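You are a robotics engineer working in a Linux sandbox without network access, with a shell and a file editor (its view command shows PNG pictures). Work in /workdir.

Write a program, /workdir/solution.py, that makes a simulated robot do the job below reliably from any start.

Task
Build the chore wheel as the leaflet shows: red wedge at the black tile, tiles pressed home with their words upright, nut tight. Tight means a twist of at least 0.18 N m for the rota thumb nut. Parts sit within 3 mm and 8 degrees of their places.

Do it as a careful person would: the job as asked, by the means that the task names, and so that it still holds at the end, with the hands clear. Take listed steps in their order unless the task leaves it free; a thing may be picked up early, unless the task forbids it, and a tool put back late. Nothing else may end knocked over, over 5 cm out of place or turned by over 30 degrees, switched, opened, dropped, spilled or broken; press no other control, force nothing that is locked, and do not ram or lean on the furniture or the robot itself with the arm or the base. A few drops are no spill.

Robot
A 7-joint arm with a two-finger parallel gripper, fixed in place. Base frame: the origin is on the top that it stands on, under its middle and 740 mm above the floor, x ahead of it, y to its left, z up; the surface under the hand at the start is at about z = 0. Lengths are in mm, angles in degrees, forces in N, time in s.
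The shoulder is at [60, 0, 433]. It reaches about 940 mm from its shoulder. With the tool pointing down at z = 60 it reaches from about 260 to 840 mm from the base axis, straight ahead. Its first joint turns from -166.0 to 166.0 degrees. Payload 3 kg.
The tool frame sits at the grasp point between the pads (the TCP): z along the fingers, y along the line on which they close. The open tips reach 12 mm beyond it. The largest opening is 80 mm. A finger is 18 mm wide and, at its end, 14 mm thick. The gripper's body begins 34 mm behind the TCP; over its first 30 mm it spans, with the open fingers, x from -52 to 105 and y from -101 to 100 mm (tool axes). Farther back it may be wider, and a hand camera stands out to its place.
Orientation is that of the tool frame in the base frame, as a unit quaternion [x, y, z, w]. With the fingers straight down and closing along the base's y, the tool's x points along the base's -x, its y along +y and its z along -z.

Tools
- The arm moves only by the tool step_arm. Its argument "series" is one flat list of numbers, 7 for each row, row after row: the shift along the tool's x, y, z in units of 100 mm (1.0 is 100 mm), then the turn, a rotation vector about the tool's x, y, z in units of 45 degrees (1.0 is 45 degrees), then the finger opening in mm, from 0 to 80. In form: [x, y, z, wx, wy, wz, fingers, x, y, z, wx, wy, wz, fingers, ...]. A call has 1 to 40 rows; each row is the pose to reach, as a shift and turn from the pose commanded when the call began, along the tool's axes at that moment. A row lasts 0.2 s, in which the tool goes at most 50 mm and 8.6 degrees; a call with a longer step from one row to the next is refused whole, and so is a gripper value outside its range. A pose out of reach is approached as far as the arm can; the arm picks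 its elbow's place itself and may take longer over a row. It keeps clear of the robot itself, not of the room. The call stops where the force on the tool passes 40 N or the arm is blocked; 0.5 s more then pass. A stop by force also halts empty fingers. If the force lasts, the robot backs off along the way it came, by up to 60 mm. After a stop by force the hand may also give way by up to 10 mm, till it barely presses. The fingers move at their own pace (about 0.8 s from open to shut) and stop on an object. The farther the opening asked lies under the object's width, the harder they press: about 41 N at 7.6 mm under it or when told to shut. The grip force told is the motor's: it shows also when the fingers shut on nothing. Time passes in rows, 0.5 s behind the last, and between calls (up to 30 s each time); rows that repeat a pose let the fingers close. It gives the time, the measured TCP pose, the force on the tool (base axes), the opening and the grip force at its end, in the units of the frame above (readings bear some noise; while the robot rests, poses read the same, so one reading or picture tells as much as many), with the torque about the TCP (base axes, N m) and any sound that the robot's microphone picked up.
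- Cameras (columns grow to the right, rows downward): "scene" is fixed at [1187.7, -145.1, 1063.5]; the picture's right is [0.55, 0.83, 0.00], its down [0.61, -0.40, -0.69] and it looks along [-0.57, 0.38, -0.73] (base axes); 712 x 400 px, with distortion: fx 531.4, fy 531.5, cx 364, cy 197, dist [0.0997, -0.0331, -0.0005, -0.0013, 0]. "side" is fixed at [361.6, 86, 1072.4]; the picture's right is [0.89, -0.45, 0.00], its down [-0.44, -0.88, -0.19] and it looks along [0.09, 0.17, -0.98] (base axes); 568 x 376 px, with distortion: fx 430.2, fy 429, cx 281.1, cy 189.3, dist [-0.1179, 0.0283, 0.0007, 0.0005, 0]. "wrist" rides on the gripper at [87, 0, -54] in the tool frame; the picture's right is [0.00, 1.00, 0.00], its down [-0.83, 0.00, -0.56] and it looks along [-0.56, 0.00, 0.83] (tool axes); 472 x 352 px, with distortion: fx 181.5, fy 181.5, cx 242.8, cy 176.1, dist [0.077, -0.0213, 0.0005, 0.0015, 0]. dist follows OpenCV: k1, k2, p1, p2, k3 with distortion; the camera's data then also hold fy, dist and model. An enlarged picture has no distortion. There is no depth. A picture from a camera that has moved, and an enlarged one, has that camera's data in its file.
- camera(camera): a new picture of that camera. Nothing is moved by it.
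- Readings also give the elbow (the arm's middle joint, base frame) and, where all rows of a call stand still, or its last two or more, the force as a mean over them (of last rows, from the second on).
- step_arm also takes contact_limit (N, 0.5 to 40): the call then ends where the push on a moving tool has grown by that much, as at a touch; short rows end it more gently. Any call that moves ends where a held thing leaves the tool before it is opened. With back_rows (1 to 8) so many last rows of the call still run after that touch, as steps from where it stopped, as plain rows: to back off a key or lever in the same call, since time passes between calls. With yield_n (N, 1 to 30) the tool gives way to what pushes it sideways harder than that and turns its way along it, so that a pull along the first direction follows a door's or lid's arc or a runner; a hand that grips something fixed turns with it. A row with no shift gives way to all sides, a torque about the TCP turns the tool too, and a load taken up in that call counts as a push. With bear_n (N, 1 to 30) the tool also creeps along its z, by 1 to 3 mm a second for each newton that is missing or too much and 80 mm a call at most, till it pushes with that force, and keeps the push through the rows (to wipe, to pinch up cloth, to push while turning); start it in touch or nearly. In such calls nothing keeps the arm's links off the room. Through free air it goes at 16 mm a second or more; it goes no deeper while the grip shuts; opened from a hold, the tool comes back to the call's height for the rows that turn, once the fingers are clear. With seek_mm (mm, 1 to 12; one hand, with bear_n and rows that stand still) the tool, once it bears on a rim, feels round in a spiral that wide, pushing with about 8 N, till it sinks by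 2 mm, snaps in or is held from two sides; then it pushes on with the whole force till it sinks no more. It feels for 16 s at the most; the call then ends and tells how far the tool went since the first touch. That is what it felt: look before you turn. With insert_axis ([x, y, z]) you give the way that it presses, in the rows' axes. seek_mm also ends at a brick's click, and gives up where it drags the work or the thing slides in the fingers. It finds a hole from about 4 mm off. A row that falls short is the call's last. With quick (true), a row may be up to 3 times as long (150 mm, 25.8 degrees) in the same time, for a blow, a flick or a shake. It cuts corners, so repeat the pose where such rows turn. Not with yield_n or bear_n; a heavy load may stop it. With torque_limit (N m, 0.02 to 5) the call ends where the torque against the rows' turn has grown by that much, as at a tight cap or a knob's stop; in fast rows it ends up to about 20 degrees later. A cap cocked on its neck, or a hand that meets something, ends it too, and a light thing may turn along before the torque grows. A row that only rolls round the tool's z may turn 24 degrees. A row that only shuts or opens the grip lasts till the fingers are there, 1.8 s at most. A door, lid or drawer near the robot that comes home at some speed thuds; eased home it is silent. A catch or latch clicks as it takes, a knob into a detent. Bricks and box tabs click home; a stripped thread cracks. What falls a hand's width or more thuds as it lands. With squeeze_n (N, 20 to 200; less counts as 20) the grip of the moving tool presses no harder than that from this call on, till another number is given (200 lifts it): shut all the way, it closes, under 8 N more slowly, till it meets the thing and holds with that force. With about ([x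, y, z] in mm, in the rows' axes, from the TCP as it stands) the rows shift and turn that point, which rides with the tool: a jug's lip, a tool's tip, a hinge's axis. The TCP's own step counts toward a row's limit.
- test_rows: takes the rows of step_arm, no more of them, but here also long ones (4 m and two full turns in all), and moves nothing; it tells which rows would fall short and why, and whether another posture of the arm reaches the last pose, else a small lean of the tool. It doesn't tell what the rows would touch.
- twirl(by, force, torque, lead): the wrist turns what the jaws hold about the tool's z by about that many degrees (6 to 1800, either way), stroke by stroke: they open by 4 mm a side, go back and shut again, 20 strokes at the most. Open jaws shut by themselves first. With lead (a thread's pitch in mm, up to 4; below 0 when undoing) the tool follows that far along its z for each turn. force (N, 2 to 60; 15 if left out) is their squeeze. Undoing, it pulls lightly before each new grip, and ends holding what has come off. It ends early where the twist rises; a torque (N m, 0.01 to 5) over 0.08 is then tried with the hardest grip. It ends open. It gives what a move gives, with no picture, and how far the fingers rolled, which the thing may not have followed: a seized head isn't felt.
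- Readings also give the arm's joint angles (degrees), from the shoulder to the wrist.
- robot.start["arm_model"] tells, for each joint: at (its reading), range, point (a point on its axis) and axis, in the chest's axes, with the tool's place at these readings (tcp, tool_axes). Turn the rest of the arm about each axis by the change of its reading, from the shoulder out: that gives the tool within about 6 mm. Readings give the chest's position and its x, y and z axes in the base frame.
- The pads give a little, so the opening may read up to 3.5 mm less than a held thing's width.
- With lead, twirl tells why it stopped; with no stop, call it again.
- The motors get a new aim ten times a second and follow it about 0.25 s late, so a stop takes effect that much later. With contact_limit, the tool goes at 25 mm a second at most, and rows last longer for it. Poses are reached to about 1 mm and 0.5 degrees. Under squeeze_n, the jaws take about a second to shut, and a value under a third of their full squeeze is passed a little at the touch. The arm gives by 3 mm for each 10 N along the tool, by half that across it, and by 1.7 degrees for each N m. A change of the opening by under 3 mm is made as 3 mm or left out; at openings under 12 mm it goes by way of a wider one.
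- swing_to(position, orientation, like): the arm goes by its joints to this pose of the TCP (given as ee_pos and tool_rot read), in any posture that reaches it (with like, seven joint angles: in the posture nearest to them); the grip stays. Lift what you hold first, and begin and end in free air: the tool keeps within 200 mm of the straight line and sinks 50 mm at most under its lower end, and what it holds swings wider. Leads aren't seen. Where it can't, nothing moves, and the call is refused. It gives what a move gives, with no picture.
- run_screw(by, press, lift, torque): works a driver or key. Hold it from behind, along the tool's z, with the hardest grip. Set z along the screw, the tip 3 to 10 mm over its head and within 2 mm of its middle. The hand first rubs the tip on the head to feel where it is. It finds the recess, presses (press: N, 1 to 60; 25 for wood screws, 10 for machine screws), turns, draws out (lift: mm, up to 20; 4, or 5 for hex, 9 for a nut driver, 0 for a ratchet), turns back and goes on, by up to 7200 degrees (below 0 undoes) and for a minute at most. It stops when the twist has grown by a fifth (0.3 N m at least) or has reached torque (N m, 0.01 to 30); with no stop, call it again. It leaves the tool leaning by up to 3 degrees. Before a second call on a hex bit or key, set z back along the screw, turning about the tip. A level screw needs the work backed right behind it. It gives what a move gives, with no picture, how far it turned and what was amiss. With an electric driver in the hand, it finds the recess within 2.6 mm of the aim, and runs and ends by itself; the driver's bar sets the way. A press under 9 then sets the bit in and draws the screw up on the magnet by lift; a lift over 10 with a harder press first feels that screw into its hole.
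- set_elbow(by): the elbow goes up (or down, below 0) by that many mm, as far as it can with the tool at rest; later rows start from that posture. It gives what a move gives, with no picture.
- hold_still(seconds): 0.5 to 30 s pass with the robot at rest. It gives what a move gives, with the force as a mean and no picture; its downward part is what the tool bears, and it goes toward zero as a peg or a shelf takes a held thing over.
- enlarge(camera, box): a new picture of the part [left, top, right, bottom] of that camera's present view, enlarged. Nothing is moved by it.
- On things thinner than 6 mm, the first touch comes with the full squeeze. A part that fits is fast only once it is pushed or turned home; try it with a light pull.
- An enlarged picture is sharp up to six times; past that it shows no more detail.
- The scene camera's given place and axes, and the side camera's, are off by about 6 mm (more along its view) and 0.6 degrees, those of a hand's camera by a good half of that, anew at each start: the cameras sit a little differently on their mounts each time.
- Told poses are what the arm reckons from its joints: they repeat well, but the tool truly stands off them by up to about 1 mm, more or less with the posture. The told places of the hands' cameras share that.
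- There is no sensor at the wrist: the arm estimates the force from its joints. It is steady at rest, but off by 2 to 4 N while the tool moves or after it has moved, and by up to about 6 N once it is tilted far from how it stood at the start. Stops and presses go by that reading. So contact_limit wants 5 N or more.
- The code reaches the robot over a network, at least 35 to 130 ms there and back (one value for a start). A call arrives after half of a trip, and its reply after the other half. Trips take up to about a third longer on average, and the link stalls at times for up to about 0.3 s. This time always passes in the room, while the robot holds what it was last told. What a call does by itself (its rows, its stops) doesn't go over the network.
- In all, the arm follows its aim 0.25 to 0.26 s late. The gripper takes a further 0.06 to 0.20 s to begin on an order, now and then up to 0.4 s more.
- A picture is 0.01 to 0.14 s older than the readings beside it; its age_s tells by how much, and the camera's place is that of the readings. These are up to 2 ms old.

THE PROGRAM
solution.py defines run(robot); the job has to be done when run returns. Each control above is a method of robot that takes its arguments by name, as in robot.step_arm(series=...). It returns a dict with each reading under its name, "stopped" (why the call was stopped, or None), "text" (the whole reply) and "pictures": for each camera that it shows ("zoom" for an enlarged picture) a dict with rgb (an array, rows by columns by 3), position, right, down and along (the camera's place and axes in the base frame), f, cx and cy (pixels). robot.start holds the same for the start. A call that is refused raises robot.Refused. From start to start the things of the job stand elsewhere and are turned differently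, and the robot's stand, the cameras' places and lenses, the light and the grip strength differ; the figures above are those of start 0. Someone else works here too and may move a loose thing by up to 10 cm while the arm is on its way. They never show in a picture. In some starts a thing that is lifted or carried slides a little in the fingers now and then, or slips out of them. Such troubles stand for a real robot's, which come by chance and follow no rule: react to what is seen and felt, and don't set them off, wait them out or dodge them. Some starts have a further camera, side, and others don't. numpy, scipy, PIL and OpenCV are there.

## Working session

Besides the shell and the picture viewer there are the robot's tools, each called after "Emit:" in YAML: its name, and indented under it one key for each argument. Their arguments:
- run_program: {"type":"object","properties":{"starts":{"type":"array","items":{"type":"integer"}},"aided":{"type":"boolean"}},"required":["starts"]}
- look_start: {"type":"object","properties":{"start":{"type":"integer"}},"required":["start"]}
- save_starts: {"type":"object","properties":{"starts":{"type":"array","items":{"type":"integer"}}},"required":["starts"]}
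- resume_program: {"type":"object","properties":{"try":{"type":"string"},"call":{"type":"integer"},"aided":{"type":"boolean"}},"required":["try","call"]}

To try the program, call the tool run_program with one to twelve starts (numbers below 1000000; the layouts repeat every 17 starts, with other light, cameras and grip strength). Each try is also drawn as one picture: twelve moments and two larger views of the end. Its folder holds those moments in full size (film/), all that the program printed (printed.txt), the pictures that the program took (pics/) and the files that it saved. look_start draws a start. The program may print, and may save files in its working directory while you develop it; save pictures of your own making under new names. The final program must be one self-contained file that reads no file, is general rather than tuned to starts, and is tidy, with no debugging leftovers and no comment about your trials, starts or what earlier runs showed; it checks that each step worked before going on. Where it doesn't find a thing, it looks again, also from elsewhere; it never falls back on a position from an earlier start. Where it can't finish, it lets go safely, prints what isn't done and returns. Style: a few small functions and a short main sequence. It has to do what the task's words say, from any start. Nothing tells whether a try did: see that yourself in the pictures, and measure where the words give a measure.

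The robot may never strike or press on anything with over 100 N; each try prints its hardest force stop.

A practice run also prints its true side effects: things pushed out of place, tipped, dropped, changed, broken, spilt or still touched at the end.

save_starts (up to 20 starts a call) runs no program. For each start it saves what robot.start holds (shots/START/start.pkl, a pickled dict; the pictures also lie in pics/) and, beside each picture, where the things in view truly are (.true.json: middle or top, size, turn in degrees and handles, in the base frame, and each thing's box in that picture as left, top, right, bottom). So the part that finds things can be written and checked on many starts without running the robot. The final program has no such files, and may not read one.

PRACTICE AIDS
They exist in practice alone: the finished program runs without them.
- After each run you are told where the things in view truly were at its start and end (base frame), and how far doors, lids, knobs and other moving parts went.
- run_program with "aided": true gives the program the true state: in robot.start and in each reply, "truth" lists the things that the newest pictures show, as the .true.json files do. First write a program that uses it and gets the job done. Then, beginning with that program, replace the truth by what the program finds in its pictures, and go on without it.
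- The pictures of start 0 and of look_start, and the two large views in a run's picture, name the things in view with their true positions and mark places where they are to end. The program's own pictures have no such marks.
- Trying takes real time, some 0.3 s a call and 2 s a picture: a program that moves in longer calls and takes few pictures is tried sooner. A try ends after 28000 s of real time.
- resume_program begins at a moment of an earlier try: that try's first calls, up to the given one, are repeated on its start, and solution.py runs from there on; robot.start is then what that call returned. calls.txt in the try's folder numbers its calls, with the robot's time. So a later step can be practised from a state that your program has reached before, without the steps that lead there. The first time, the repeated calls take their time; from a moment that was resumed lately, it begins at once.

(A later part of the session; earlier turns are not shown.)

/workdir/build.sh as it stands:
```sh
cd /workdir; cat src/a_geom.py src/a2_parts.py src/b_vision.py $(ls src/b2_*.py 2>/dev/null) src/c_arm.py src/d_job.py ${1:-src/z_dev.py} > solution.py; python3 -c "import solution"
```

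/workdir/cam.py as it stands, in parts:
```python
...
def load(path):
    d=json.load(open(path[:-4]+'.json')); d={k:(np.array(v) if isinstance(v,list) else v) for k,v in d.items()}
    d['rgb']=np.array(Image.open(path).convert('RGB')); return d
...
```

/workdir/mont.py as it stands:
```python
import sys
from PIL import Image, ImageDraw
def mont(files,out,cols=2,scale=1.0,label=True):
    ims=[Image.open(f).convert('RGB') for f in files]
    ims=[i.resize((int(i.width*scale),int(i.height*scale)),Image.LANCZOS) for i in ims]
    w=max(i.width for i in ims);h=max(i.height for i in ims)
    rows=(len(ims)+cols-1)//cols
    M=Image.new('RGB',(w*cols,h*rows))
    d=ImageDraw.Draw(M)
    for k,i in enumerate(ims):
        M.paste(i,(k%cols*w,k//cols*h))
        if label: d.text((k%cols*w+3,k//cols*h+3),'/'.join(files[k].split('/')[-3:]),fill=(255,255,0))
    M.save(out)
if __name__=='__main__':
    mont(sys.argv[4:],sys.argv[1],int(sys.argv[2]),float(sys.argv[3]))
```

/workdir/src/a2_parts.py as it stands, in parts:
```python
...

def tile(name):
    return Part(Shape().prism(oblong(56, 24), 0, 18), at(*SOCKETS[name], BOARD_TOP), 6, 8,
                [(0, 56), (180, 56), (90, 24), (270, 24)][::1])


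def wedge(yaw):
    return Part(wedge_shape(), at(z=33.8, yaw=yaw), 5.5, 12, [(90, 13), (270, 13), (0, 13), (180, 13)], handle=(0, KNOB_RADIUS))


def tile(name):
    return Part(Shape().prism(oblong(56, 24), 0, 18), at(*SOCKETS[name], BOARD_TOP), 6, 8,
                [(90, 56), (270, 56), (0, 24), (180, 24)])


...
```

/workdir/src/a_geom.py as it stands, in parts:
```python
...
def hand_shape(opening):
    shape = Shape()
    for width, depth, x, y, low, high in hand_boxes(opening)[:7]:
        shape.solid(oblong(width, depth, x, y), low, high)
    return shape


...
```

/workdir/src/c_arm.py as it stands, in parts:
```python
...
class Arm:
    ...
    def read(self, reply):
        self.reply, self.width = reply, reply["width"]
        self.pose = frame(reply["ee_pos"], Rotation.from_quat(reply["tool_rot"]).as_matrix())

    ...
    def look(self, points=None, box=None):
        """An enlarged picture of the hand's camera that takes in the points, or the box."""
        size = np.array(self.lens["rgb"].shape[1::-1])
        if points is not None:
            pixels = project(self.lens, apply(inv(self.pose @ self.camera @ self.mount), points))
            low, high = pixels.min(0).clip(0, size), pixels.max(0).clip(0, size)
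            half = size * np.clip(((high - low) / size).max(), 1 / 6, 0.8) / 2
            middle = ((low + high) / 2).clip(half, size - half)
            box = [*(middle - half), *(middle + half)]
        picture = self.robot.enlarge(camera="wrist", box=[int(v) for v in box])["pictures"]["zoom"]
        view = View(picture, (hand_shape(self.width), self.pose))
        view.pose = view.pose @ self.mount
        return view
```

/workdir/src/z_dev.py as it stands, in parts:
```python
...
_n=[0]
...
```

```bash
cd /workdir && cat src/d_job.py src/z_dev.py; ls runs/009_start4 | head -80; cat runs/009_start4/printed.txt | head -120
```

```text
# ---------------------------------------------------------------- the job

WIDE = (40, 0, 432, 292)
TRAVEL = 100


def pivot_at(pose, point):
    return frame(apply(pose, np.array(point, float)))


def backed(pose, by):
    return pose @ at(z=-by)


def raised(pose, by):
    return at(z=by) @ pose


def exit_way(pose, height):
    """Up from a pose near the table, and away from whatever the tool leans under."""
    lifted = raised(pose, 10)
    way = [lifted]
    if tilt_of(pose) > 10:
        way.append(backed(lifted, 60))
    return way + [raised(way[-1], max(height - way[-1][2, 3], 0))]


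def chain(start, poses):
    way = []
    for pose in poses:
        way += straight(way[-1] if way else start, pose)
    return way


class Job:
    def __init__(self, robot):
        self.robot, self.arm = robot, Arm(robot)
        self.board, self.loose, self.built, self.held = None, {}, {}, None
        self.spin = 0

    def route(self, start, goal, height):
        if gap(start, goal)[0] < 45 and gap(start, goal)[1] < 20:
            return straight(start, goal, 15)
        out, back = exit_way(start, height), exit_way(goal, height)
        return chain(start, out) + arc(out[-1], back[-1]) + chain(back[-1], back[-2::-1] + [goal])

    def travel(self, goal, height=130):
        self.arm.go(self.route(self.arm.aim, goal, height))

    def assembly(self, names=None):
        shape = Shape().add(BOARD, np.eye(4)) if names is None else Shape()
        for name in self.built if names is None else names:
            shape.add(PARTS[name].shape, self.seat(name))
        return shape

    def seat(self, name):
        return PARTS[name].seat if "tile" in name else at(yaw=self.spin) @ PARTS[name].seat

    def calibrate(self):
        arm, views = self.arm, []
        middle = apply(self.board, np.array([0, 5, 0]))
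        bearing = polar(self.board)[1]
        for turn, lean, height in ((0, 25, 190), (-75, 5, 190), (-20, 0, 115), (70, 10, 130), (150, 5, 170)):
            self.travel(tool_at(middle + [0, 0, height], bearing + turn, lean))
            views.append(arm.look(box=WIDE))

        def poses_for(values):
            board = self.board @ twist(values[:6])
            return [view.pose @ inv(view.pose @ twist(values[6:])) @ board for view in views]

        values, support = fit(views, BOARD, poses_for, [10, 10, 2, 0.1, 0.1, 4, 4, 4, 5, 0.4, 0.4, 0.4],
                              reaches=(7, 5, 4, 3, 2, 1.2, 0.8, 0.5, 0.4, 0.4))
        print('calib', values, support)
        self.board = self.board @ twist(values[:6])
        arm.mount = twist(values[6:])

    def clearance(self, pose, opening, skip):
        points = apply(pose, hand_points(opening))
        things = [(self.assembly(), self.board)] + [(PARTS[n].shape, p) for n, p in self.loose.items() if n != skip]
        return min(STAND.distance(points) - 4, *(shape.distance(apply(inv(place), points)) for shape, place in things))

    def strain(self, pose):
        _, bearing, _, yaw = polar(pose)
        return max(0, abs(yaw - bearing - 45) - 100) / 10 + abs(wrap(yaw - bearing)) / 200

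    def goals(self, name, grasp):
        part = PARTS[name]
        return [self.board @ self.seat(name) @ at(yaw=yaw) @ grasp for yaw in np.arange(0, 360, part.period or 15)]

    def choose_grasp(self, name):
        part, start = PARTS[name], self.loose[name]
        options = []
        for lean in ((42, 47) if name == "spacer" else (0, 20, 33, 40, 47)):
            drop = 12 * np.cos(np.radians(lean)) + 8.3 * np.sin(np.radians(lean))
            for k, (yaw, width) in enumerate(part.grips):
                grasp = tool_at((*part.handle, part.tips + drop), yaw, lean)
                room = self.clearance(start @ grasp, width + 10, name)
                cost = lean / 20 + self.strain(start @ grasp) + max(0, 8 - room) / 2
                if part.period == 360:
                    goal = self.goals(name, grasp)[0]
                    there = self.clearance(raised(goal, 0), width + 8, name)
                    cost += self.strain(goal) + (there < 0) * 10 + (k > 1) * 0.7
                if room > 0:
                    options.append((cost, len(options), grasp, width))
        for cost, _, grasp, width in sorted(options):
            way = self.route(self.arm.aim, start @ grasp, 130)
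            if part.period == 360:
                way += self.route(way[-1], self.goals(name, grasp)[0], 130)
            if self.arm.reaches(way):
                print(name, 'grasp', round(cost, 2), polar(start @ grasp), tilt_of(grasp), width)
                return grasp, width
        raise Trouble("no grasp")

    def pick(self, name):
        arm, part = self.arm, PARTS[name]
        grasp, width = self.choose_grasp(name)
        arm.opening = 80
        self.travel(backed(self.loose[name] @ grasp, 50))
        view = arm.look(apply(self.loose[name], part.corners(12)))
        pose, support = refine([view], part.shape, self.loose[name], [5, 5, 0.5, 0.1, 0.1, 5 if part.period else 0.01])
        print(name, 'seen', untwist(pose), support)
        target = pose @ grasp
        arm.opening = width + 11
        arm.go(straight(arm.aim, backed(target, 25), 10))
        print(' feel', arm.feel(target, 4))
        arm.look(apply(pose, part.corners(10)))
        arm.grip(0)
        print(' grip', arm.width, arm.reply['grasp_force'], arm.reply['force'])
        self.held = inv(arm.pose) @ pose
        del self.loose[name]
        arm.go([raised(arm.aim, 10)])
        self.see_held(name)

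    def see_held(self, name):
        arm, part = self.arm, PARTS[name]
        view = arm.look(apply(arm.pose @ self.held, part.corners(6)))
        pose, support = refine([view], part.shape, arm.pose @ self.held, [3, 1, 3, 1, 5, 4 if part.period else 0.01], arm.pose)
        print('  held', untwist(inv(arm.pose) @ pose @ inv(self.held)), round(support, 2))
        self.held = inv(arm.pose) @ pose
        return view

    def see_board(self, name):
        arm, part = self.arm, PARTS[name]
        seat = self.board @ self.seat(name)
        views = [arm.look(box=WIDE), arm.look(np.vstack([apply(raised(seat, z), part.corners(15)) for z in (0, part.entry)]))]
        blockers = [(part.shape, arm.pose @ self.held)] if self.held is not None else []
        pivot = pivot_at(seat, (*part.handle, part.entry))
        old = self.board
        self.board, support = refine(views, self.assembly(), self.board, [3, 3, 1.5, 0.2, 0.2, 2], pivot, blockers, reaches=(2, 1.2, .8, .5, .4))
        print('  board', untwist(inv(pivot) @ self.board @ inv(old) @ pivot), round(support, 2))
        if "disc" in self.built:
            wheel = self.assembly([n for n in self.built if n == "disc" or "wedge" in n])
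            pose, support = refine(views, wheel, self.board, [.5, .5, .5, .1, .1, 5], pivot_at(self.board, (0, 0, 40)), blockers)
            print('  wheel', untwist(inv(self.board) @ pose), round(support, 2))
            self.spin += yaw_of(inv(self.board) @ pose)

    def choose_goal(self, name):
        part, options = PARTS[name], []
        for k, goal in enumerate(self.goals(name, inv(self.held))):
            room = self.clearance(goal, self.arm.width + 8, name)
            away = abs(wrap(yaw_of(goal) - yaw_of(self.board) - 90)) if tilt_of(goal) > 10 else 180
            options.append((self.strain(goal) + max(0, 6 - room) / 2 + max(0, 80 - away) / 20, k, goal))
        for cost, k, goal in sorted(options):
            hover = raised(goal, part.entry + 30)
            if self.arm.reaches(self.route(self.arm.aim, hover, 130) + straight(hover, goal)):
                print(name, 'goal', round(cost, 2), polar(goal), tilt_of(goal))
                return k * (part.period or 15)
        raise Trouble("no way to the seat")

    def place(self, name):
        arm, part = self.arm, PARTS[name]
        turn = self.choose_goal(name)

        def tool(height, out=0):
            return self.board @ self.seat(name) @ at(0, out, height, turn) @ inv(self.held)

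        out = 5 if "wedge" in name else 0
        self.travel(tool(part.entry + (30 if part.period == 360 else 15), out))
        self.see_held(name)
        self.see_board(name)
        arm.go(straight(arm.aim, tool(part.entry + 6, out), 10))
        arm.go(straight(arm.aim, tool(part.entry + 2.5), 3))

        def report(tag, s):
            print('  ', tag, s and s[:60], untwist(inv(tool(0) @ self.held) @ arm.pose @ self.held), arm.reply['force'], [l for l in arm.reply['text'].split('\n') if 'sound' in l or 'hear' in l])

        report('above', None)
        report('feel', arm.feel(tool(part.entry - 4), 1.5))
        self.see_held(name)
        if name == "nut":
            return
        if (inv(tool(0)) @ arm.pose)[:3, 3] @ (inv(self.held)[:3, :3].T @ [0, 0, 1]) > part.entry - 2:
            axis = (self.held[:3, :3] @ [0, 0, -1]).tolist()
            arm.follow([arm.aim] * 2, settle=0, bear_n=10, seek_mm=3, insert_axis=axis)
            report('seek', arm.reply['text'])
        report('down', arm.feel(raised(arm.pose, tool(-1.5)[2, 3] - arm.pose[2, 3]), 3, 10))
        if "tile" in name:
            axis = (self.held[:3, :3] @ [0, 0, -1]).tolist()
            for k in range(2):
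                report('press', arm.follow(straight(arm.aim, raised(arm.aim, -5), 1), settle=2))
        self.see_held(name)
        if "tile" in name:
            arm.follow([raised(arm.pose, 0)])
        arm.grip(arm.width + 10)
        self.built[name], self.held = True, None
        arm.go(chain(arm.aim, [raised(arm.aim, 5), raised(arm.aim, 60)]))
        view = arm.look(apply(self.board @ self.seat(name), part.corners(10)))
        pose, support = refine([view], part.shape, self.board @ self.seat(name), [2, 2, 2, 2, 2, 3 if part.period else 0.01], blockers=[(BOARD, self.board)])
        print(name, 'result', untwist(inv(self.board @ self.seat(name)) @ pose), support)


np.set_printoptions(precision=2,suppress=True,linewidth=200)
NAMES={'nylon spacer':'spacer','rota disc':'disc','hub cap':'cap','red room wedge':'red wedge','yellow room wedge':'yellow wedge','blue room wedge':'blue wedge','rota thumb nut':'nut','black bins tile':'black tile','green floors tile':'green tile','purple bath tile':'purple tile'}
import pickle
from PIL import Image
_n=[0]
_fit=fit
def fit(views, shape, poses_for, spreads, blockers=(), **kw):
    values,support=_fit(views, shape, poses_for, spreads, blockers, **kw)
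    _n[0]+=1; ims=[]
    for v,pose in zip(views,poses_for(values)):
        im=cv2.resize(v.rgb,(708,528),interpolation=cv2.INTER_CUBIC); k=np.array([708,528])/v.rgb.shape[1::-1]
        m=v.match_edges(shape,pose,blockers,.4)
        if m:
            for u,q in zip(v.pixels(m[0],pose),m[3]): cv2.circle(im,tuple(np.round((u+.5)*k-.5).astype(int).tolist()),1,(0,255,0) if q>.4 else (255,0,255),-1)
        ims.append(im)
    Image.fromarray(np.hstack(ims)).save(f'fit{_n[0]:03d}.jpg',quality=85); print(f'[{_n[0]}]',end='')
    return values,support
def run(robot):
    job=Job(robot); arm=job.arm
    for t in robot.start['truth']:
        p=at(*t['centre'][:2],t.get('foot_top_z',[0])[0],t.get('yaw',0))
        if t['name']=='rota board': job.board=p@at(0,-20)
        if t['name'] in NAMES: job.loose[NAMES[t['name']]]=p@at(0,-40.2 if 'wedge' in t['name'] else 0)
    job.calibrate()
    for name in PARTS:
        if name=='nut': break
        job.pick(name); job.place(name)
calls.txt
film
film.png
fit001.jpg
fit002.jpg
fit003.jpg
fit004.jpg
fit005.jpg
fit006.jpg
fit007.jpg
fit008.jpg
fit009.jpg
fit010.jpg
fit011.jpg
fit012.jpg
fit013.jpg
fit014.jpg
fit015.jpg
fit016.jpg
fit017.jpg
fit018.jpg
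fit019.jpg
fit020.jpg
fit021.jpg
fit022.jpg
fit023.jpg
fit024.jpg
pics
printed.txt
solution.py
[1]calib [ 0.79 -0.8   0.01 -0.3  -0.02  0.82  0.25 -0.78 -5.11  0.03 -0.03 -0.76] 0.8270506065854852
purple tile grasp 2.01 [756.06  25.04  24.   180.  ] 0.0 56
[2]purple tile seen [744.17 318.53   3.85  -0.01   0.03  90.28] 0.6873709309180946
 feel None
 grip 55.1 36.0 [-0.2, 0.6, -0.3]
[3]  held [-4.52 -1.44  2.6  -0.18 -1.83 -0.36] 0.69
purple tile goal 0.92 [320.13  42.23  41.44  89.52] 2.0480518035077617
[4]  held [-0.34  0.71  1.3  -0.09 -0.18 -0.18] 0.79
[5]  board [-0.62  1.87 -1.11  0.3  -0.25  0.2 ] 0.7
   above None [ 0.07  0.24  8.26 -0.13 -0.21 -0.18] [0.1, -0.5, -1.1] []
   feel stopped in row 5: the force on the tool changed by as much a [ 0.21  0.27  2.37 -0.05 -0.13 -0.18] [-0.4, 1.3, -0.8] []
[6]  held [-0.15 -0.68 -0.58 -0.13  0.31  0.08] 0.79
   down stopped in row 2: the force on the tool changed by as much a [ 0.69  0.34  2.81 -0.51  0.33 -0.11] [0.1, 1.4, -0.1] []
   press None [ 1.44  0.84  1.68 -0.76  0.24 -0.27] [-1.3, 0.2, 8.7] []
   press None [ 1.25  1.64  0.21 -0.51  0.16 -0.1 ] [-1.4, 1.1, 23.2] []
[7]  held [-0.74 -0.06 -2.57  0.02  6.62  0.15] 0.77
[8]purple tile result [ -1.07  -4.46   3.54 -19.56   0.58  -1.96] 0.8294844799614891
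green tile grasp 2.49 [796.28  30.66  26.12 180.  ] 19.999999999999993 56
[9]green tile seen [743.86 404.37   3.35   0.07   0.1   90.2 ] 0.7318315934237288
 feel None
 grip 55.1 35.3 [-0.1, -0.7, 1.5]
[10]  held [-2.22 -0.48  0.9   0.6  -1.84  0.51] 0.71
green tile goal 5.36 [478.93  27.33  42.94  90.19] 21.980366271754164
[11]  held [ 0.43  0.13  0.93 -0.37 -0.35 -0.47] 0.8
[12]  board [-0.53 -0.54 -0.53  0.07 -0.45 -0.81] 0.55
   above None [ 0.57 -0.21  9.09 -0.09  0.13 -0.09] [-0.9, -1.1, -0.2] []
   feel None [ 0.44 -0.24  2.8   0.32  0.04 -0.16] [-0.2, -1.8, 1.8] []
[13]  held [ 2.03  0.81 -1.8  -0.46  2.05 -0.77] 0.82
   seek clock: 98.7
ee_pos: [485.2, 219.7, 40.7]
tool_rot: [-0.693,  [-0.91 -2.38  0.02 -1.72  0.93  1.35] [0.2, -1.2, 0.3] ['heard: snap']
   down None [-0.91 -2.38  0.02 -1.72  0.93  1.35] [-0.7, -2.0, 2.7] []
   press None [-0.91 -2.45  0.02 -1.88  0.93  1.35] [-4.7, -5.2, 17.2] []
   press None [-0.95 -2.08 -0.58 -1.96  1.01  1.34] [-8.7, -7.8, 29.9] []
[14]  held [ 1.46  0.75 -1.09  1.64 -0.91  3.04] 0.8
[15]green tile result [-0.76 -2.66  0.44 -0.42  0.31  0.94] 0.8948361056500191
black tile grasp 2.62 [723.87  18.86  24.   180.  ] 0.0 56
[16]black tile seen [743.37 232.37   3.07  -0.05  -0.04  90.34] 0.8090350898588932
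 feel None
 grip 55.1 35.8 [-0.6, -0.2, 3.0]
[17]  held [-4.35 -1.76  2.8  -0.02 -2.52  0.09] 0.71
black tile goal 2.75 [507.57  49.25  40.93  89.07] 2.4349091393433056
[18]  held [ 0.2   0.75 -0.56 -0.    0.49 -0.21] 0.79
[19]  board [-0.42 -2.18  1.35 -0.2   0.51  0.37] 0.81
   above None [ 0.19 -0.17  8.67  0.23 -0.07  0.12] [0.3, -0.6, 0.3] []
   feel None [ 0.27 -0.16  2.47  0.23 -0.07  0.12] [0.5, -0.4, 3.7] []
[20]  held [ 0.28 -0.14  0.89 -0.04 -0.88  0.06] 0.72
   down stopped in row 1: the force on the tool changed by as much a [ 0.4  -0.01  1.56  1.11 -0.04  0.06] [0.3, 0.1, 1.4] []
   press None [ 1.02  1.23  1.33  0.71 -0.12  0.06] [-3.4, -0.6, 15.7] []
   press None [ 1.37  2.23  0.25  0.95 -0.21 -0.26] [-1.7, -2.4, 20.6] []
[21]  held [ 1.18  0.88 -2.53 -0.19  2.95 -0.01] 0.76
[22]black tile result [ 0.   -3.32  1.47 -9.82  0.81 -1.06] 0.5899986089967212
spacer grasp 2.18 [267.02  62.57  19.97  78.  ] 42.0 40
[23]spacer seen [ 182.91  238.19    4.44   -0.      0.   -177.  ] 0.9433185579527134
 feel None
 grip 37.8 35.9 [0.0, -1.1, 0.0]
[24]  held [-0.41  0.9   0.37  0.38  0.43  0.  ] 0.86
spacer goal 2.73 [440.14  41.04  34.51  -0.71] 41.47251988084066
Traceback (most recent call last):
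  File "solution.py", line 712, in run
    job.pick(name); job.place(name)
                    ~~~~~~~~~^^^^^^
  File "solution.py", line 652, in place
    self.travel(tool(part.entry + (30 if part.period == 360 else 15), out))
    ~~~~~~~~~~~^^^^^^^^^^^^^^^^^^^^^^^^^^^^^^^^^^^^^^^^^^^^^^^^^^^^^^^^^^^^
  File "solution.py", line 522, in travel
    self.arm.go(self.route(self.arm.aim, goal, height))
    ~~~~~~~~~~~^^^^^^^^^^^^^^^^^^^^^^^^^^^^^^^^^^^^^^^^
  File "solution.py", line 450, in go
    raise Trouble(stopped or "the arm fell short")
<run_path>.Trouble: stopped in row 19: the held thing left the tool; the commanded pose is now the measured one
```

```bash
cd /workdir/runs/009_start4 && python3 ../../mont.py /tmp/m.jpg 2 1 fit002.jpg fit003.jpg fit004.jpg fit006.jpg; python3 -c "
from PIL import Image
im=Image.open('fit001.jpg'); w=708
ims=[im.crop((k*w,0,k*w+w,528)) for k in range(5)]
o=Image.new('RGB',(w*2,528*3))
for k,i in enumerate(ims): o.paste(i,((k%2)*w,(k//2)*528))
o.save('/tmp/m2.jpg',quality=90)"
```

```text
(no output)
```

View /tmp/m.jpg

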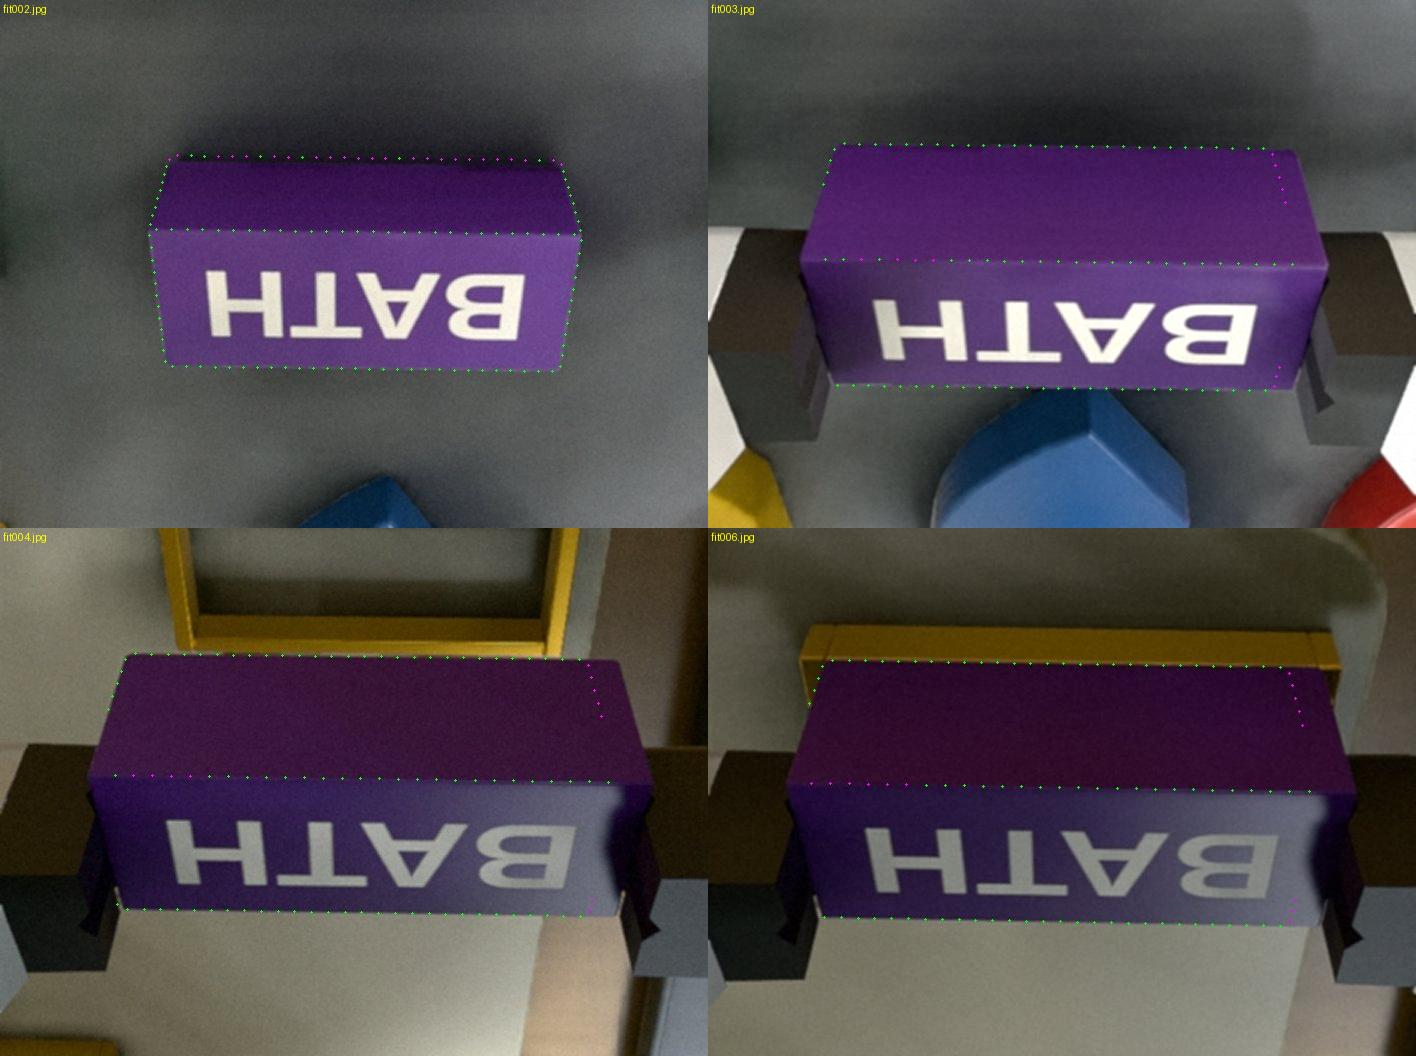

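View /tmp/m2.jpg

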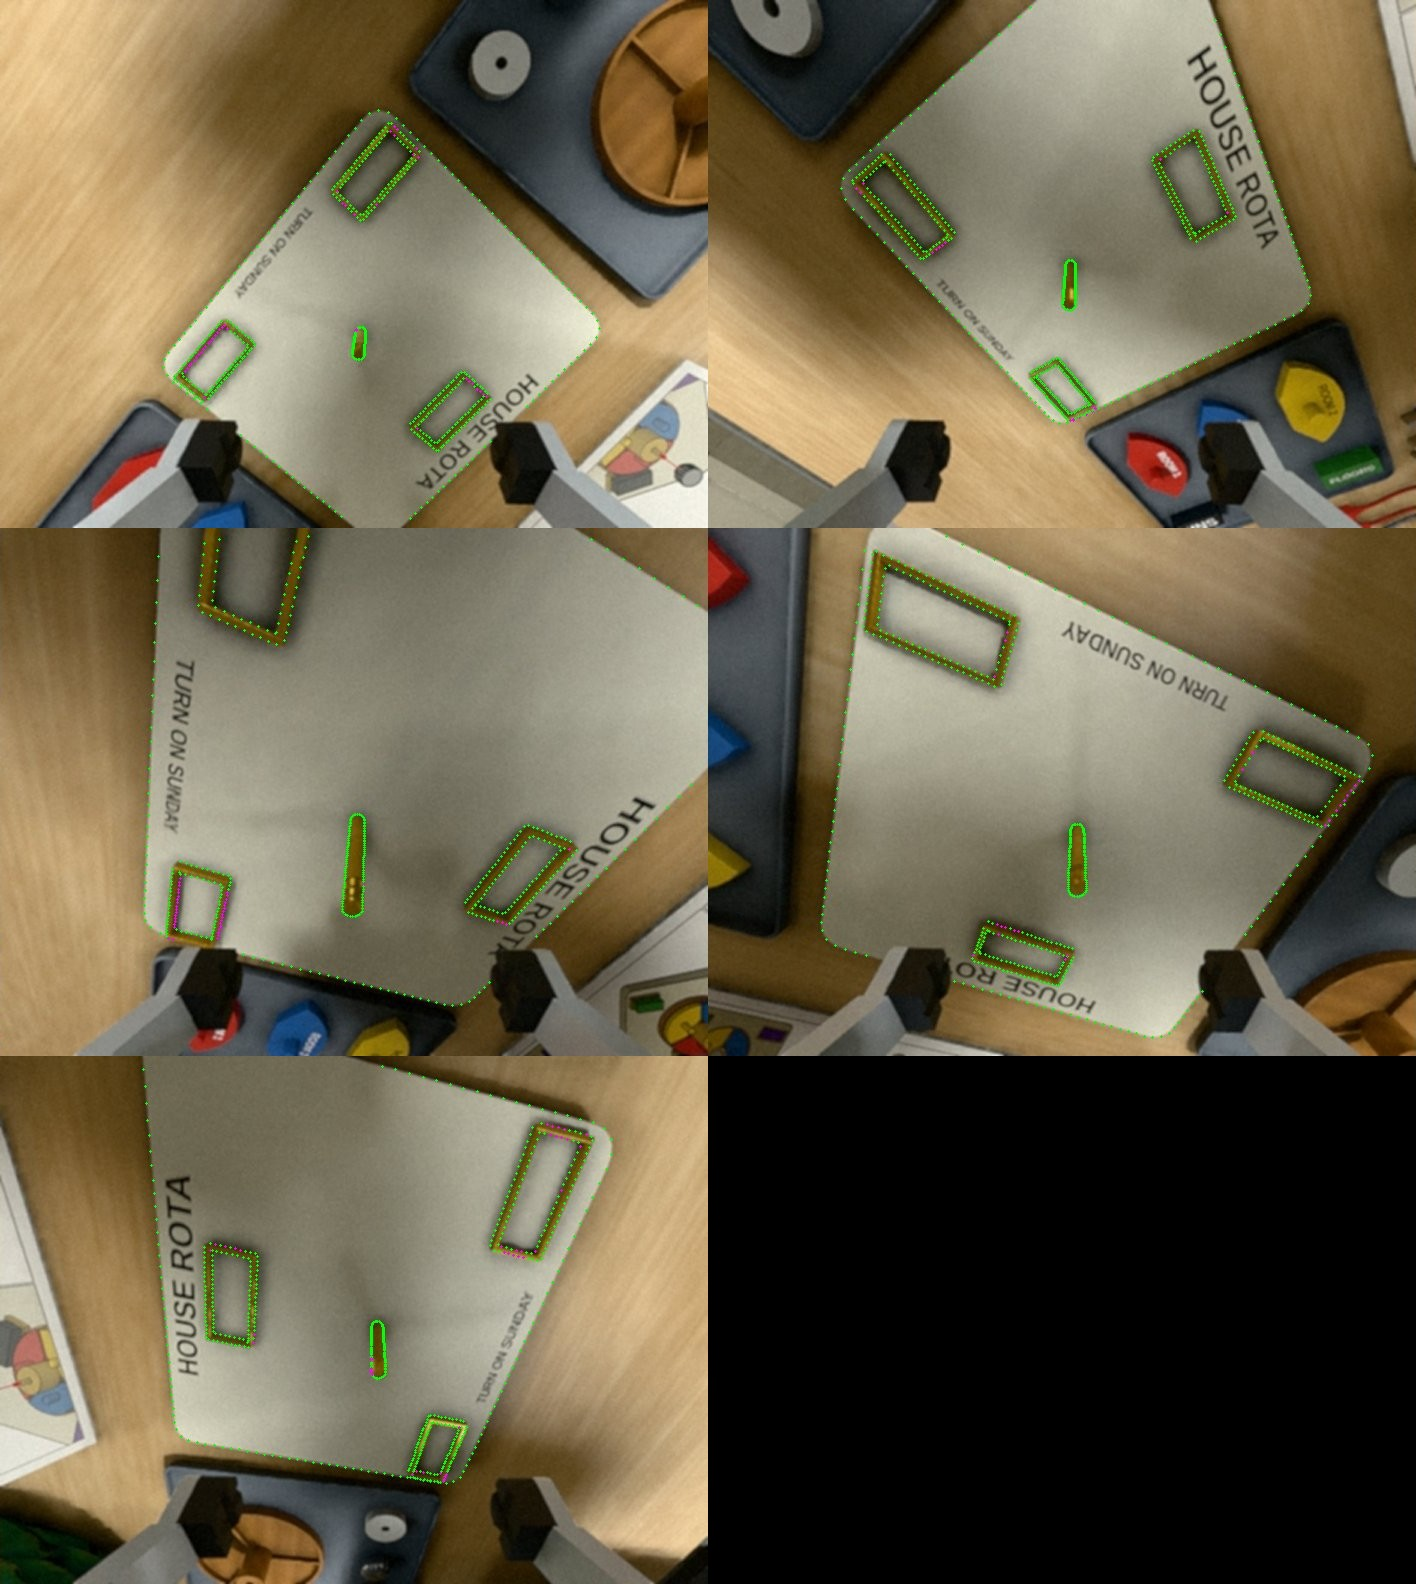

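```bash
cd /workdir && cat mont.py cam.py; sed -n 1,12p runs/009_start4/calls.txt | cut -c1-220; ls runs/009_start4/pics | head -8; cat runs/009_start4/pics/$(ls runs/009_start4/pics | grep json | sed -n 12p); python3 -c "
import json
for t in json.load(open('shots/4/pics/000_scene.true.json')): print(t)" | cut -c1-330 | head -30; du -sh runs; df -h . | tail -1
```

```text
import sys
from PIL import Image, ImageDraw
def mont(files,out,cols=2,scale=1.0,label=True):
    ims=[Image.open(f).convert('RGB') for f in files]
    ims=[i.resize((int(i.width*scale),int(i.height*scale)),Image.LANCZOS) for i in ims]
    w=max(i.width for i in ims);h=max(i.height for i in ims)
    rows=(len(ims)+cols-1)//cols
    M=Image.new('RGB',(w*cols,h*rows))
    d=ImageDraw.Draw(M)
    for k,i in enumerate(ims):
        M.paste(i,(k%cols*w,k//cols*h))
        if label: d.text((k%cols*w+3,k//cols*h+3),'/'.join(files[k].split('/')[-3:]),fill=(255,255,0))
    M.save(out)
if __name__=='__main__':
    mont(sys.argv[4:],sys.argv[1],int(sys.argv[2]),float(sys.argv[3]))
import numpy as np, cv2, json, pickle
from PIL import Image
def load(path):
    d=json.load(open(path[:-4]+'.json')); d={k:(np.array(v) if isinstance(v,list) else v) for k,v in d.items()}
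    d['rgb']=np.array(Image.open(path).convert('RGB')); return d
def proj(p,P):
    P=np.asarray(P,float); R=np.array([p['right'],p['down'],p['along']])
    c=(P-p['position'])@R.T; x=c[...,0]/c[...,2]; y=c[...,1]/c[...,2]
    if 'dist' in p:
        k1,k2,p1,p2,k3=p['dist']; r2=x*x+y*y; g=1+k1*r2+k2*r2*r2+k3*r2**3
        x,y=x*g+2*p1*x*y+p2*(r2+2*x*x), y*g+p1*(r2+2*y*y)+2*p2*x*y
    return np.stack([p['f']*x+p['cx'],p.get('fy',p['f'])*y+p['cy']],-1)
def ortho(p,c,half,z,res=1.0):
    n=int(2*half/res); g=(np.arange(n)-(n-1)/2)*res
    X,Y=np.meshgrid(c[0]+g,c[1]-g); uv=proj(p,np.stack([X,Y,np.full_like(X,z)],-1)).astype(np.float32)
    return cv2.remap(p['rgb'],uv[...,0],uv[...,1],cv2.INTER_CUBIC)
1 5.3 s step_arm
2 5.4 s enlarge
3 12.0 s step_arm
4 12.1 s enlarge
5 16.7 s step_arm
6 16.8 s enlarge
7 23.1 s step_arm
8 23.1 s enlarge
9 29.4 s step_arm
10 29.5 s enlarge
11 30.1 s test_rows
12 30.2 s test_rows
000_scene.json
000_scene.png
000_side.json
000_side.png
000_wrist.json
000_wrist.png
003_zoom.json
003_zoom.png
{"position": [294.4, 131.9, 132.0], "right": [-0.9999, 0.0121, -0.0096], "down": [0.0052, 0.8472, 0.5311], "along": [0.0145, 0.531, -0.8472], "f": 622.9, "cx": 247.3, "cy": -46.6, "age_s": 0.086}time_s
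things
122M	runs
/dev/vda        252G  1.6G   80G   2% /
```

```bash
cd /workdir && python3 - <<'E'
import re
s=open('src/a2_parts.py').read()
a=s.index('def tile(name):'); b=s.index('def wedge(yaw)')
s=s[:a]+s[b:]
open('src/a2_parts.py','w').write(s)
s=open('src/c_arm.py').read()
s=s.replace("(hand_shape(self.width), self.pose))","(hand_shape(self.width + 3.5), self.pose))")
s=s.replace('''        picture = self.robot.enlarge(camera="wrist", box=[int(v) for v in box])["pictures"]["zoom"]
''','''        self.last = self.robot.enlarge(camera="wrist", box=[int(v) for v in box])
        picture = self.last["pictures"]["zoom"]
''')
s=s.replace('''        view.pose = view.pose @ self.mount
''','''        view.pose = view.pose @ self.mount
        view.truth = self.last.get("truth"); view.width = self.width
''')
open('src/c_arm.py','w').write(s)
s=open('src/z_dev.py').read()
s=s.replace("def run(robot):",'''_refine=refine
def refine(views,shape,guess,spreads,pivot=None,blockers=(),**kw):
    r=_refine(views,shape,guess,spreads,pivot,blockers,**kw)
    S=lambda s:(s.solids,s.edges)
    pickle.dump(dict(views=[(v.picture,v.pose,v.width,v.hand[1],v.truth) for v in views],shape=S(shape),guess=guess,spreads=spreads,pivot=pivot,blockers=[(S(s),p) for s,p in blockers],kw=kw,result=r),open(f'fit{_n[0]:03d}.pkl','wb'))
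    return r
def run(robot):''')
open('src/z_dev.py','w').write(s)
E
sh build.sh; rm -rf runs/00[2-5]* runs/00[78]*
```

```text
(no output)
```

Emit:
run_program:
  starts: [2]
  aided: true

```text
start 2: the program crashed; ended at 287 s after 195 calls; force stops 0; side effects: none; picture: runs/010_start2/film.png
truly, at the start (base frame, mm): rota board middle [383.0, 291.0, 41.0], turned -4.0 degrees; nylon spacer middle [174.0, 244.0, 9.0], turned -177.0 degrees; rota disc middle [100.0, 368.0, 23.0], turned 3.0 degrees; hub cap middle [38.0, 238.0, 17.0], turned -177.0 degrees; red room wedge middle [632.0, 234.0, 17.0], turned 1.0 degrees; yellow room wedge middle [629.0, 395.0, 17.0], turned 1.0 degrees; blue room wedge middle [631.0, 314.0, 17.0], turned 1.0 degrees; rota thumb nut middle [106.0, 241.0, 12.0], turned -177.0 degrees; black bins tile middle [742.0, 230.0, 13.0], turned 91.0 degrees; green floors tile middle [739.0, 402.0, 13.0], turned 91.0 degrees; purple bath tile middle [741.0, 316.0, 13.0], turned 91.0 degrees
truly, at the end (base frame, mm): rota board middle [380.0, 291.0, 41.0], turned -4.0 degrees; nylon spacer middle [378.0, 271.0, 23.0], turned 87.0 degrees; rota disc middle [378.0, 271.0, 47.0], turned -15.0 degrees; hub cap middle [38.0, 238.0, 17.0], turned -177.0 degrees; red room wedge middle [633.0, 236.0, 17.0], turned 2.0 degrees; yellow room wedge middle [406.0, 242.0, 46.0], turned -135.0 degrees; blue room wedge middle [339.0, 261.0, 46.0], turned 104.0 degrees; rota thumb nut middle [106.0, 241.0, 12.0], turned -177.0 degrees; black bins tile middle [385.0, 368.0, 27.0], turned -4.0 degrees; green floors tile middle [467.0, 194.0, 28.0], turned -4.0 degrees; purple bath tile middle [279.0, 208.0, 27.0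], turned -5.0 degrees; grey piece tray middle [671.0, 318.0, 6.0], turned 2.0 degrees; grey disc tray middle [102.0, 323.0, 6.0], turned 3.0 degrees; chore wheel leaflet middle [446.0, 587.0, 133.0], turned 2.0 degrees; blue network plug middle [718.0, 496.0, 7.0], turned -157.0 degrees; blue network plug middle [758.0, 496.0, 7.0], turned 29.0 degrees
5  5.46  0.08 -0.19 -0.  ] 0.76
blue wedge goal 2.84 [392.4   41.39  62.14 206.53] 0.7222393420367623
[39]  held [-1.99 -1.21  0.52 -0.22  0.51 -0.37] 0.67
[40]  board [-0.25  0.19 -0.2   0.2   0.23 -0.08] 0.61
[41]  wheel [-0.06  0.11  0.19  0.18 -0.08  0.5 ] 0.62
   above None [ 0.12  0.52  8.14  0.03 -0.12 -0.09] [0.9, -0.2, 1.6] []
   feel None [ 0.55  0.93  3.11  0.08  0.1  -0.09] [-0.2, -1.9, 6.5] []
[42]  held [-0.8   0.24 -0.89 -1.04  5.24  2.03] 0.59
   seek clock: 235.8
ee_pos: [355.6, 263.2, 64.7]
tool_rot: [0.971,  [ 2.71 -2.3   5.38 -4.42  1.33 -1.03] [0.3, -1.6, 4.3] []
   down stopped in row 2: the force on the tool changed by as much a [ 3.12 -1.72  4.48 -4.42  1.33 -1.03] [1.7, -2.5, 2.3] []
[43]  held [-0.67  0.16 -1.63 -0.18  0.41  3.13] 0.6
[44]blue wedge result [ 0.23 -4.07  7.85 -3.99  2.15 -1.83] 0.50613300405557
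yellow wedge grasp 11.69 [690.06  34.44  28.   181.  ] 0.0 13
[45]yellow wedge seen [628.5  358.36   3.9   -0.03   0.08   1.77] 0.8425580469052016
 feel None
 grip 12.9 34.8 [0.4, -1.5, 3.4]
[46]  held [ 0.28  0.75  0.12 -0.6  -0.6   0.28] 0.72
yellow wedge goal 4.51 [432.32  35.67  56.77  57.32] 0.8654113364695123
[47]  held [0.79 0.2  0.79 0.03 0.41 2.9 ] 0.73
[48]  board [ 0.9   0.58  0.71  0.14 -0.12 -0.06] 0.66
[49]  wheel [ 0.15  0.23 -0.06  0.16 -0.2  -1.81] 0.56
   above None [-0.06 -0.31  8.37 -0.06  0.09 -0.03] [1.3, -1.1, 2.9] []
   feel stopped in row 5: the force on the tool changed by as much a [ 0.07  0.49  4.43 -0.   -0.07 -0.03] [1.3, 0.6, 3.0] []
[50]  held [ 0.73 -0.33 -0.3  -0.83 -2.6  -0.72] 0.71
   seek clock: 283.1
ee_pos: [413.2, 248.5, 59.0]
tool_rot: [-0.488, [ 2.45  2.73  2.11 -1.75  2.73  0.8 ] [12.5, 5.5, 8.9] []
   down None [ 2.47  2.57  2.04 -1.95  2.83  0.8 ] [11.1, 3.5, 16.4] []
[51]  held [ 0.01  0.09 -0.47  0.72  0.91  0.19] 0.62
Traceback (most recent call last):
  File "solution.py", line 715, in run
    job.pick(name); job.place(name)
                    ~~~~~~~~~^^^^^^
  File "solution.py", line 677, in place
    arm.go(chain(arm.aim, [raised(arm.aim, 5), raised(arm.aim, 60)]))
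    ~~~~~~^^^^^^^^^^^^^^^^^^^^^^^^^^^^^^^^^^^^^^^^^^^^^^^^^^^^^^^^^^^
  File "solution.py", line 445, in go
    raise Trouble(stopped or "the arm fell short")
<run_path>.Trouble: the arm fell short
```

```bash
cd /workdir; cut -c1-200 runs/010_start2/printed.txt | grep -v '^ee_pos' | head -90
```

```text
[1]calib [-0.19  0.45 -0.7  -0.04  0.01  0.51 -1.8   0.89 -5.33  0.14  0.53  0.16] 0.8614214142708421
purple tile grasp 2.11 [750.74  24.89  24.   181.  ] 0.0 56
[2]purple tile seen [739.5  316.33   3.49  -0.02   0.02  91.38] 0.6933707985209868
 feel None
 grip 55.0 34.8 [0.0, 1.6, 3.7]
[3]  held [-0.2   0.73 -0.07  0.13 -0.53  0.26] 0.6
purple tile goal 2.12 [304.93  42.77  37.71  86.76] 0.5832486471504637
[4]  held [ 1.27  0.38 -0.12 -0.47  0.92 -0.76] 0.74
[5]  board [-0.45  0.49  0.19  0.05 -0.1  -0.03] 0.84
   above None [-0.   -0.06  8.31  0.1  -0.02  0.14] [-0.1, -1.3, 1.0] []
   feel None [ 0.07  0.24  2.01  0.1  -0.02  0.14] [0.7, 0.4, 3.7] []
[6]  held [-1.82 -0.37  1.37 -0.09 -0.78 -0.03] 0.79
   down None [ 0.27  2.2  -0.35  0.81 -0.02  0.17] [1.3, 0.9, 5.7] []
   press None [ 0.48  2.15 -1.75  0.88  0.22  0.17] [-1.0, -3.2, 17.6] ['heard: snap']
   press None [ 0.56  2.34 -1.85  1.13 -0.01  0.17] [-1.6, -5.2, 31.9] []
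[7]  held [-7.05 -1.59  4.61 -0.74 -2.25 -0.49] 0.71
[8]purple tile result [-0.04  0.16 -0.69 -0.29  0.25 -0.22] 0.9366184194083418
green tile grasp 2.59 [789.08  30.63  26.12 181.  ] 19.999999999999993 56
[9]green tile seen [737.64 402.23   3.29   0.11   0.13  91.43] 0.7868522050566975
 feel stopped in row 7: the force on the tool changed by as much as was asked; the commanded pose now lies on the row's line, as far along as the tool got
 grip 55.0 35.4 [-0.2, -1.3, 4.2]
[10]  held [-1.89  0.58  1.71  0.77 -1.85  0.69] 0.64
green tile goal 4.75 [455.    25.42  43.92  86.72] 22.034611775751088
[11]  held [ 0.94 -0.08  0.31 -0.58 -0.05 -0.39] 0.73
[12]  board [ 0.04 -0.62 -0.25  0.19  0.04 -0.  ] 0.82
   above None [ 0.28 -0.55  8.99  0.03 -0.07  0.28] [0.3, -2.3, 2.1] []
   feel None [ 0.4  -0.33  2.89 -0.12 -0.17 -0.2 ] [1.5, -1.2, 2.1] []
[13]  held [ 0.04 -0.04 -0.12 -0.26  0.43 -0.35] 0.72
   down stopped in row 2: the force on the tool changed by as much a [ 0.08 -0.23  2.92 -0.56  0.36  0.  ] [0.3, -0.5, 2.1] []
   press None [ 0.58  0.52  2.12 -0.72  0.03 -0.02] [-1.9, -0.4, 14.1] []
   press None [ 0.68  2.51 -2.39 -0.06  0.23  0.11] [-1.2, 3.6, 12.6] []
[14]  held [-2.49 -0.58  0.69  0.16  1.91  0.36] 0.69
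[15]green tile result [-0.73 -0.63  1.3  -1.01  0.11 -0.11] 0.8624641495642821
black tile grasp 2.74 [719.74  18.64  24.   181.  ] 0.0 56
[16]black tile seen [740.89 230.32   2.89  -0.02  -0.03  91.32] 0.7844155211764845
 feel None
 grip 55.0 34.8 [1.8, -1.5, 5.3]
[17]  held [ 0.67  1.49 -0.14  0.19  0.27  0.13] 0.62
black tile goal 3.41 [492.63  48.31  39.38  86.54] 0.8012011123313554
[18]  held [ 1.12  0.47 -0.03  0.66 -0.27 -0.27] 0.65
[19]  board [ 0.11  0.2  -0.83 -0.26  0.02  0.01] 0.8
   above None [-0.18 -0.25  8.07  0.21 -0.04 -0.  ] [1.8, -0.5, 3.9] []
   feel None [ 0.27  0.49  1.57  0.21 -0.04 -0.09] [0.4, -1.0, 2.8] []
[20]  held [-1.65 -0.68  1.27 -1.39 -0.82 -1.17] 0.68
   down None [ 0.53  2.4  -0.38  0.97  1.1   1.16] [-0.2, -0.2, 5.9] []
   press None [ 0.5   2.83 -1.68  1.06  0.86  1.07] [-3.2, -5.0, 16.5] ['heard: snap']
   press None [ 0.37  2.82 -1.88  1.05  1.18  1.07] [-5.7, -8.4, 30.4] []
[21]  held [-4.29 -0.94  2.69  1.44 -2.16  1.47] 0.65
[22]black tile result [ 0.15  0.56 -0.37 -0.06 -0.07  0.12] 0.8078436357084198
spacer grasp 3.16 [269.32  64.96  19.97  93.  ] 42.00000000000001 40
[23]spacer seen [ 172.76  244.66    3.33    0.     -0.   -177.  ] 0.9697835506295068
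 feel None
 grip 39.0 34.7 [1.3, -1.8, 1.0]
[24]  held [ 0.25  0.94 -0.37 -0.33 -0.36  0.  ] 0.89
spacer goal 2.88 [419.83  40.09  33.21  -3.39] 42.46616790301798
[25]  held [-0.14 -1.17  0.73 -0.1   0.64 -0.  ] 0.76
[26]  board [ 0.5   0.29 -0.23 -0.04  0.07  0.01] 0.78
   above None [ 0.2  -0.22 66.59  0.08  0.1   0.11] [1.1, -0.5, 4.7] []
   feel None [ 0.27 -0.47 59.99 -0.05 -0.42  0.16] [1.9, 0.8, 6.0] []
[27]  held [ 0.41 -0.11 -0.12 -0.08  0.05  0.  ] 0.8
   down stopped in row 6: the force on the tool changed by as much a [ 0.49 -0.11 49.56  0.   -0.47  0.11] [0.6, -0.3, 4.6] []
[28]  held [-0.14  0.07  0.1   0.15 -0.4   0.  ] 0.75
[29]spacer result [ 0.81 -0.09 -0.34  1.01 -1.45 -0.  ] 0.9201940258908187
disc grasp 0.05 [370.17  83.8   36.    93.  ] 0.0 28
[30]disc seen [ 98.85 368.04   3.31  -0.04  -0.07   2.75] 0.8494804726076085
 feel None
 grip 27.7 35.5 [1.3, -0.6, 1.9]
[31]  held [-0.3   1.3  -0.05  0.   -0.16 -3.05] 0.69
disc goal 0.22 [421.94  40.08  58.7   83.45] 0.44654432358224233
[32]  held [ 0.11 -0.11  0.07  0.09  0.1  -0.05] 0.66
[33]  board [-0.55 -0.14  0.04 -0.31 -0.17  0.06] 0.78
   above None [-0.05  0.33 56.59 -0.05 -0.03  0.14] [-0.6, 0.3, 2.1] []
   feel None [-0.57  0.44 49.79 -0.05 -0.03  0.14] [1.6, 0.1, 3.4] []
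[34]  held [ 0.12 -0.17 -0.09 -0.03  0.05 -0.18] 0.67
   down stopped in row 18: the force on the tool changed by as much  [-0.62  0.23  0.28 -0.1  -0.    0.32] [0.8, -0.8, 3.7] []
[35]  held [-0.15 -0.04  0.29 -0.05 -0.54 -0.14] 0.65
[36]disc result [-0.53  0.43  0.28  0.31 -0.05  0.48] 0.679726576316128
blue wedge grasp 3.15 [649.46  28.44  28.    91.  ] 0.0 13
[37]blue wedge seen [631.02 271.15   9.57   0.36   0.01   1.64] 0.5008334282430457
 feel None
 grip 12.5 34.9 [-0.1, -1.0, 4.8]
[38]  held [-6.53  0.45  5.46  0.08 -0.19 -0.  ] 0.76
blue wedge goal 2.84 [392.4   41.39  62.14 206.53] 0.7222393420367623
[39]  held [-1.99 -1.21  0.52 -0.22  0.51 -0.37] 0.67
[40]  board [-0.25  0.19 -0.2   0.2   0.23 -0.08] 0.61
[41]  wheel [-0.06  0.11  0.19  0.18 -0.08  0.5 ] 0.62
   above None [ 0.12  0.52  8.14  0.03 -0.12 -0.09] [0.9, -0.2, 1.6] []
   feel None [ 0.55  0.93  3.11  0.08  0.1  -0.09] [-0.2, -1.9, 6.5] []
[42]  held [-0.8   0.24 -0.89 -1.04  5.24  2.03] 0.59
   seek clock: 235.8
```

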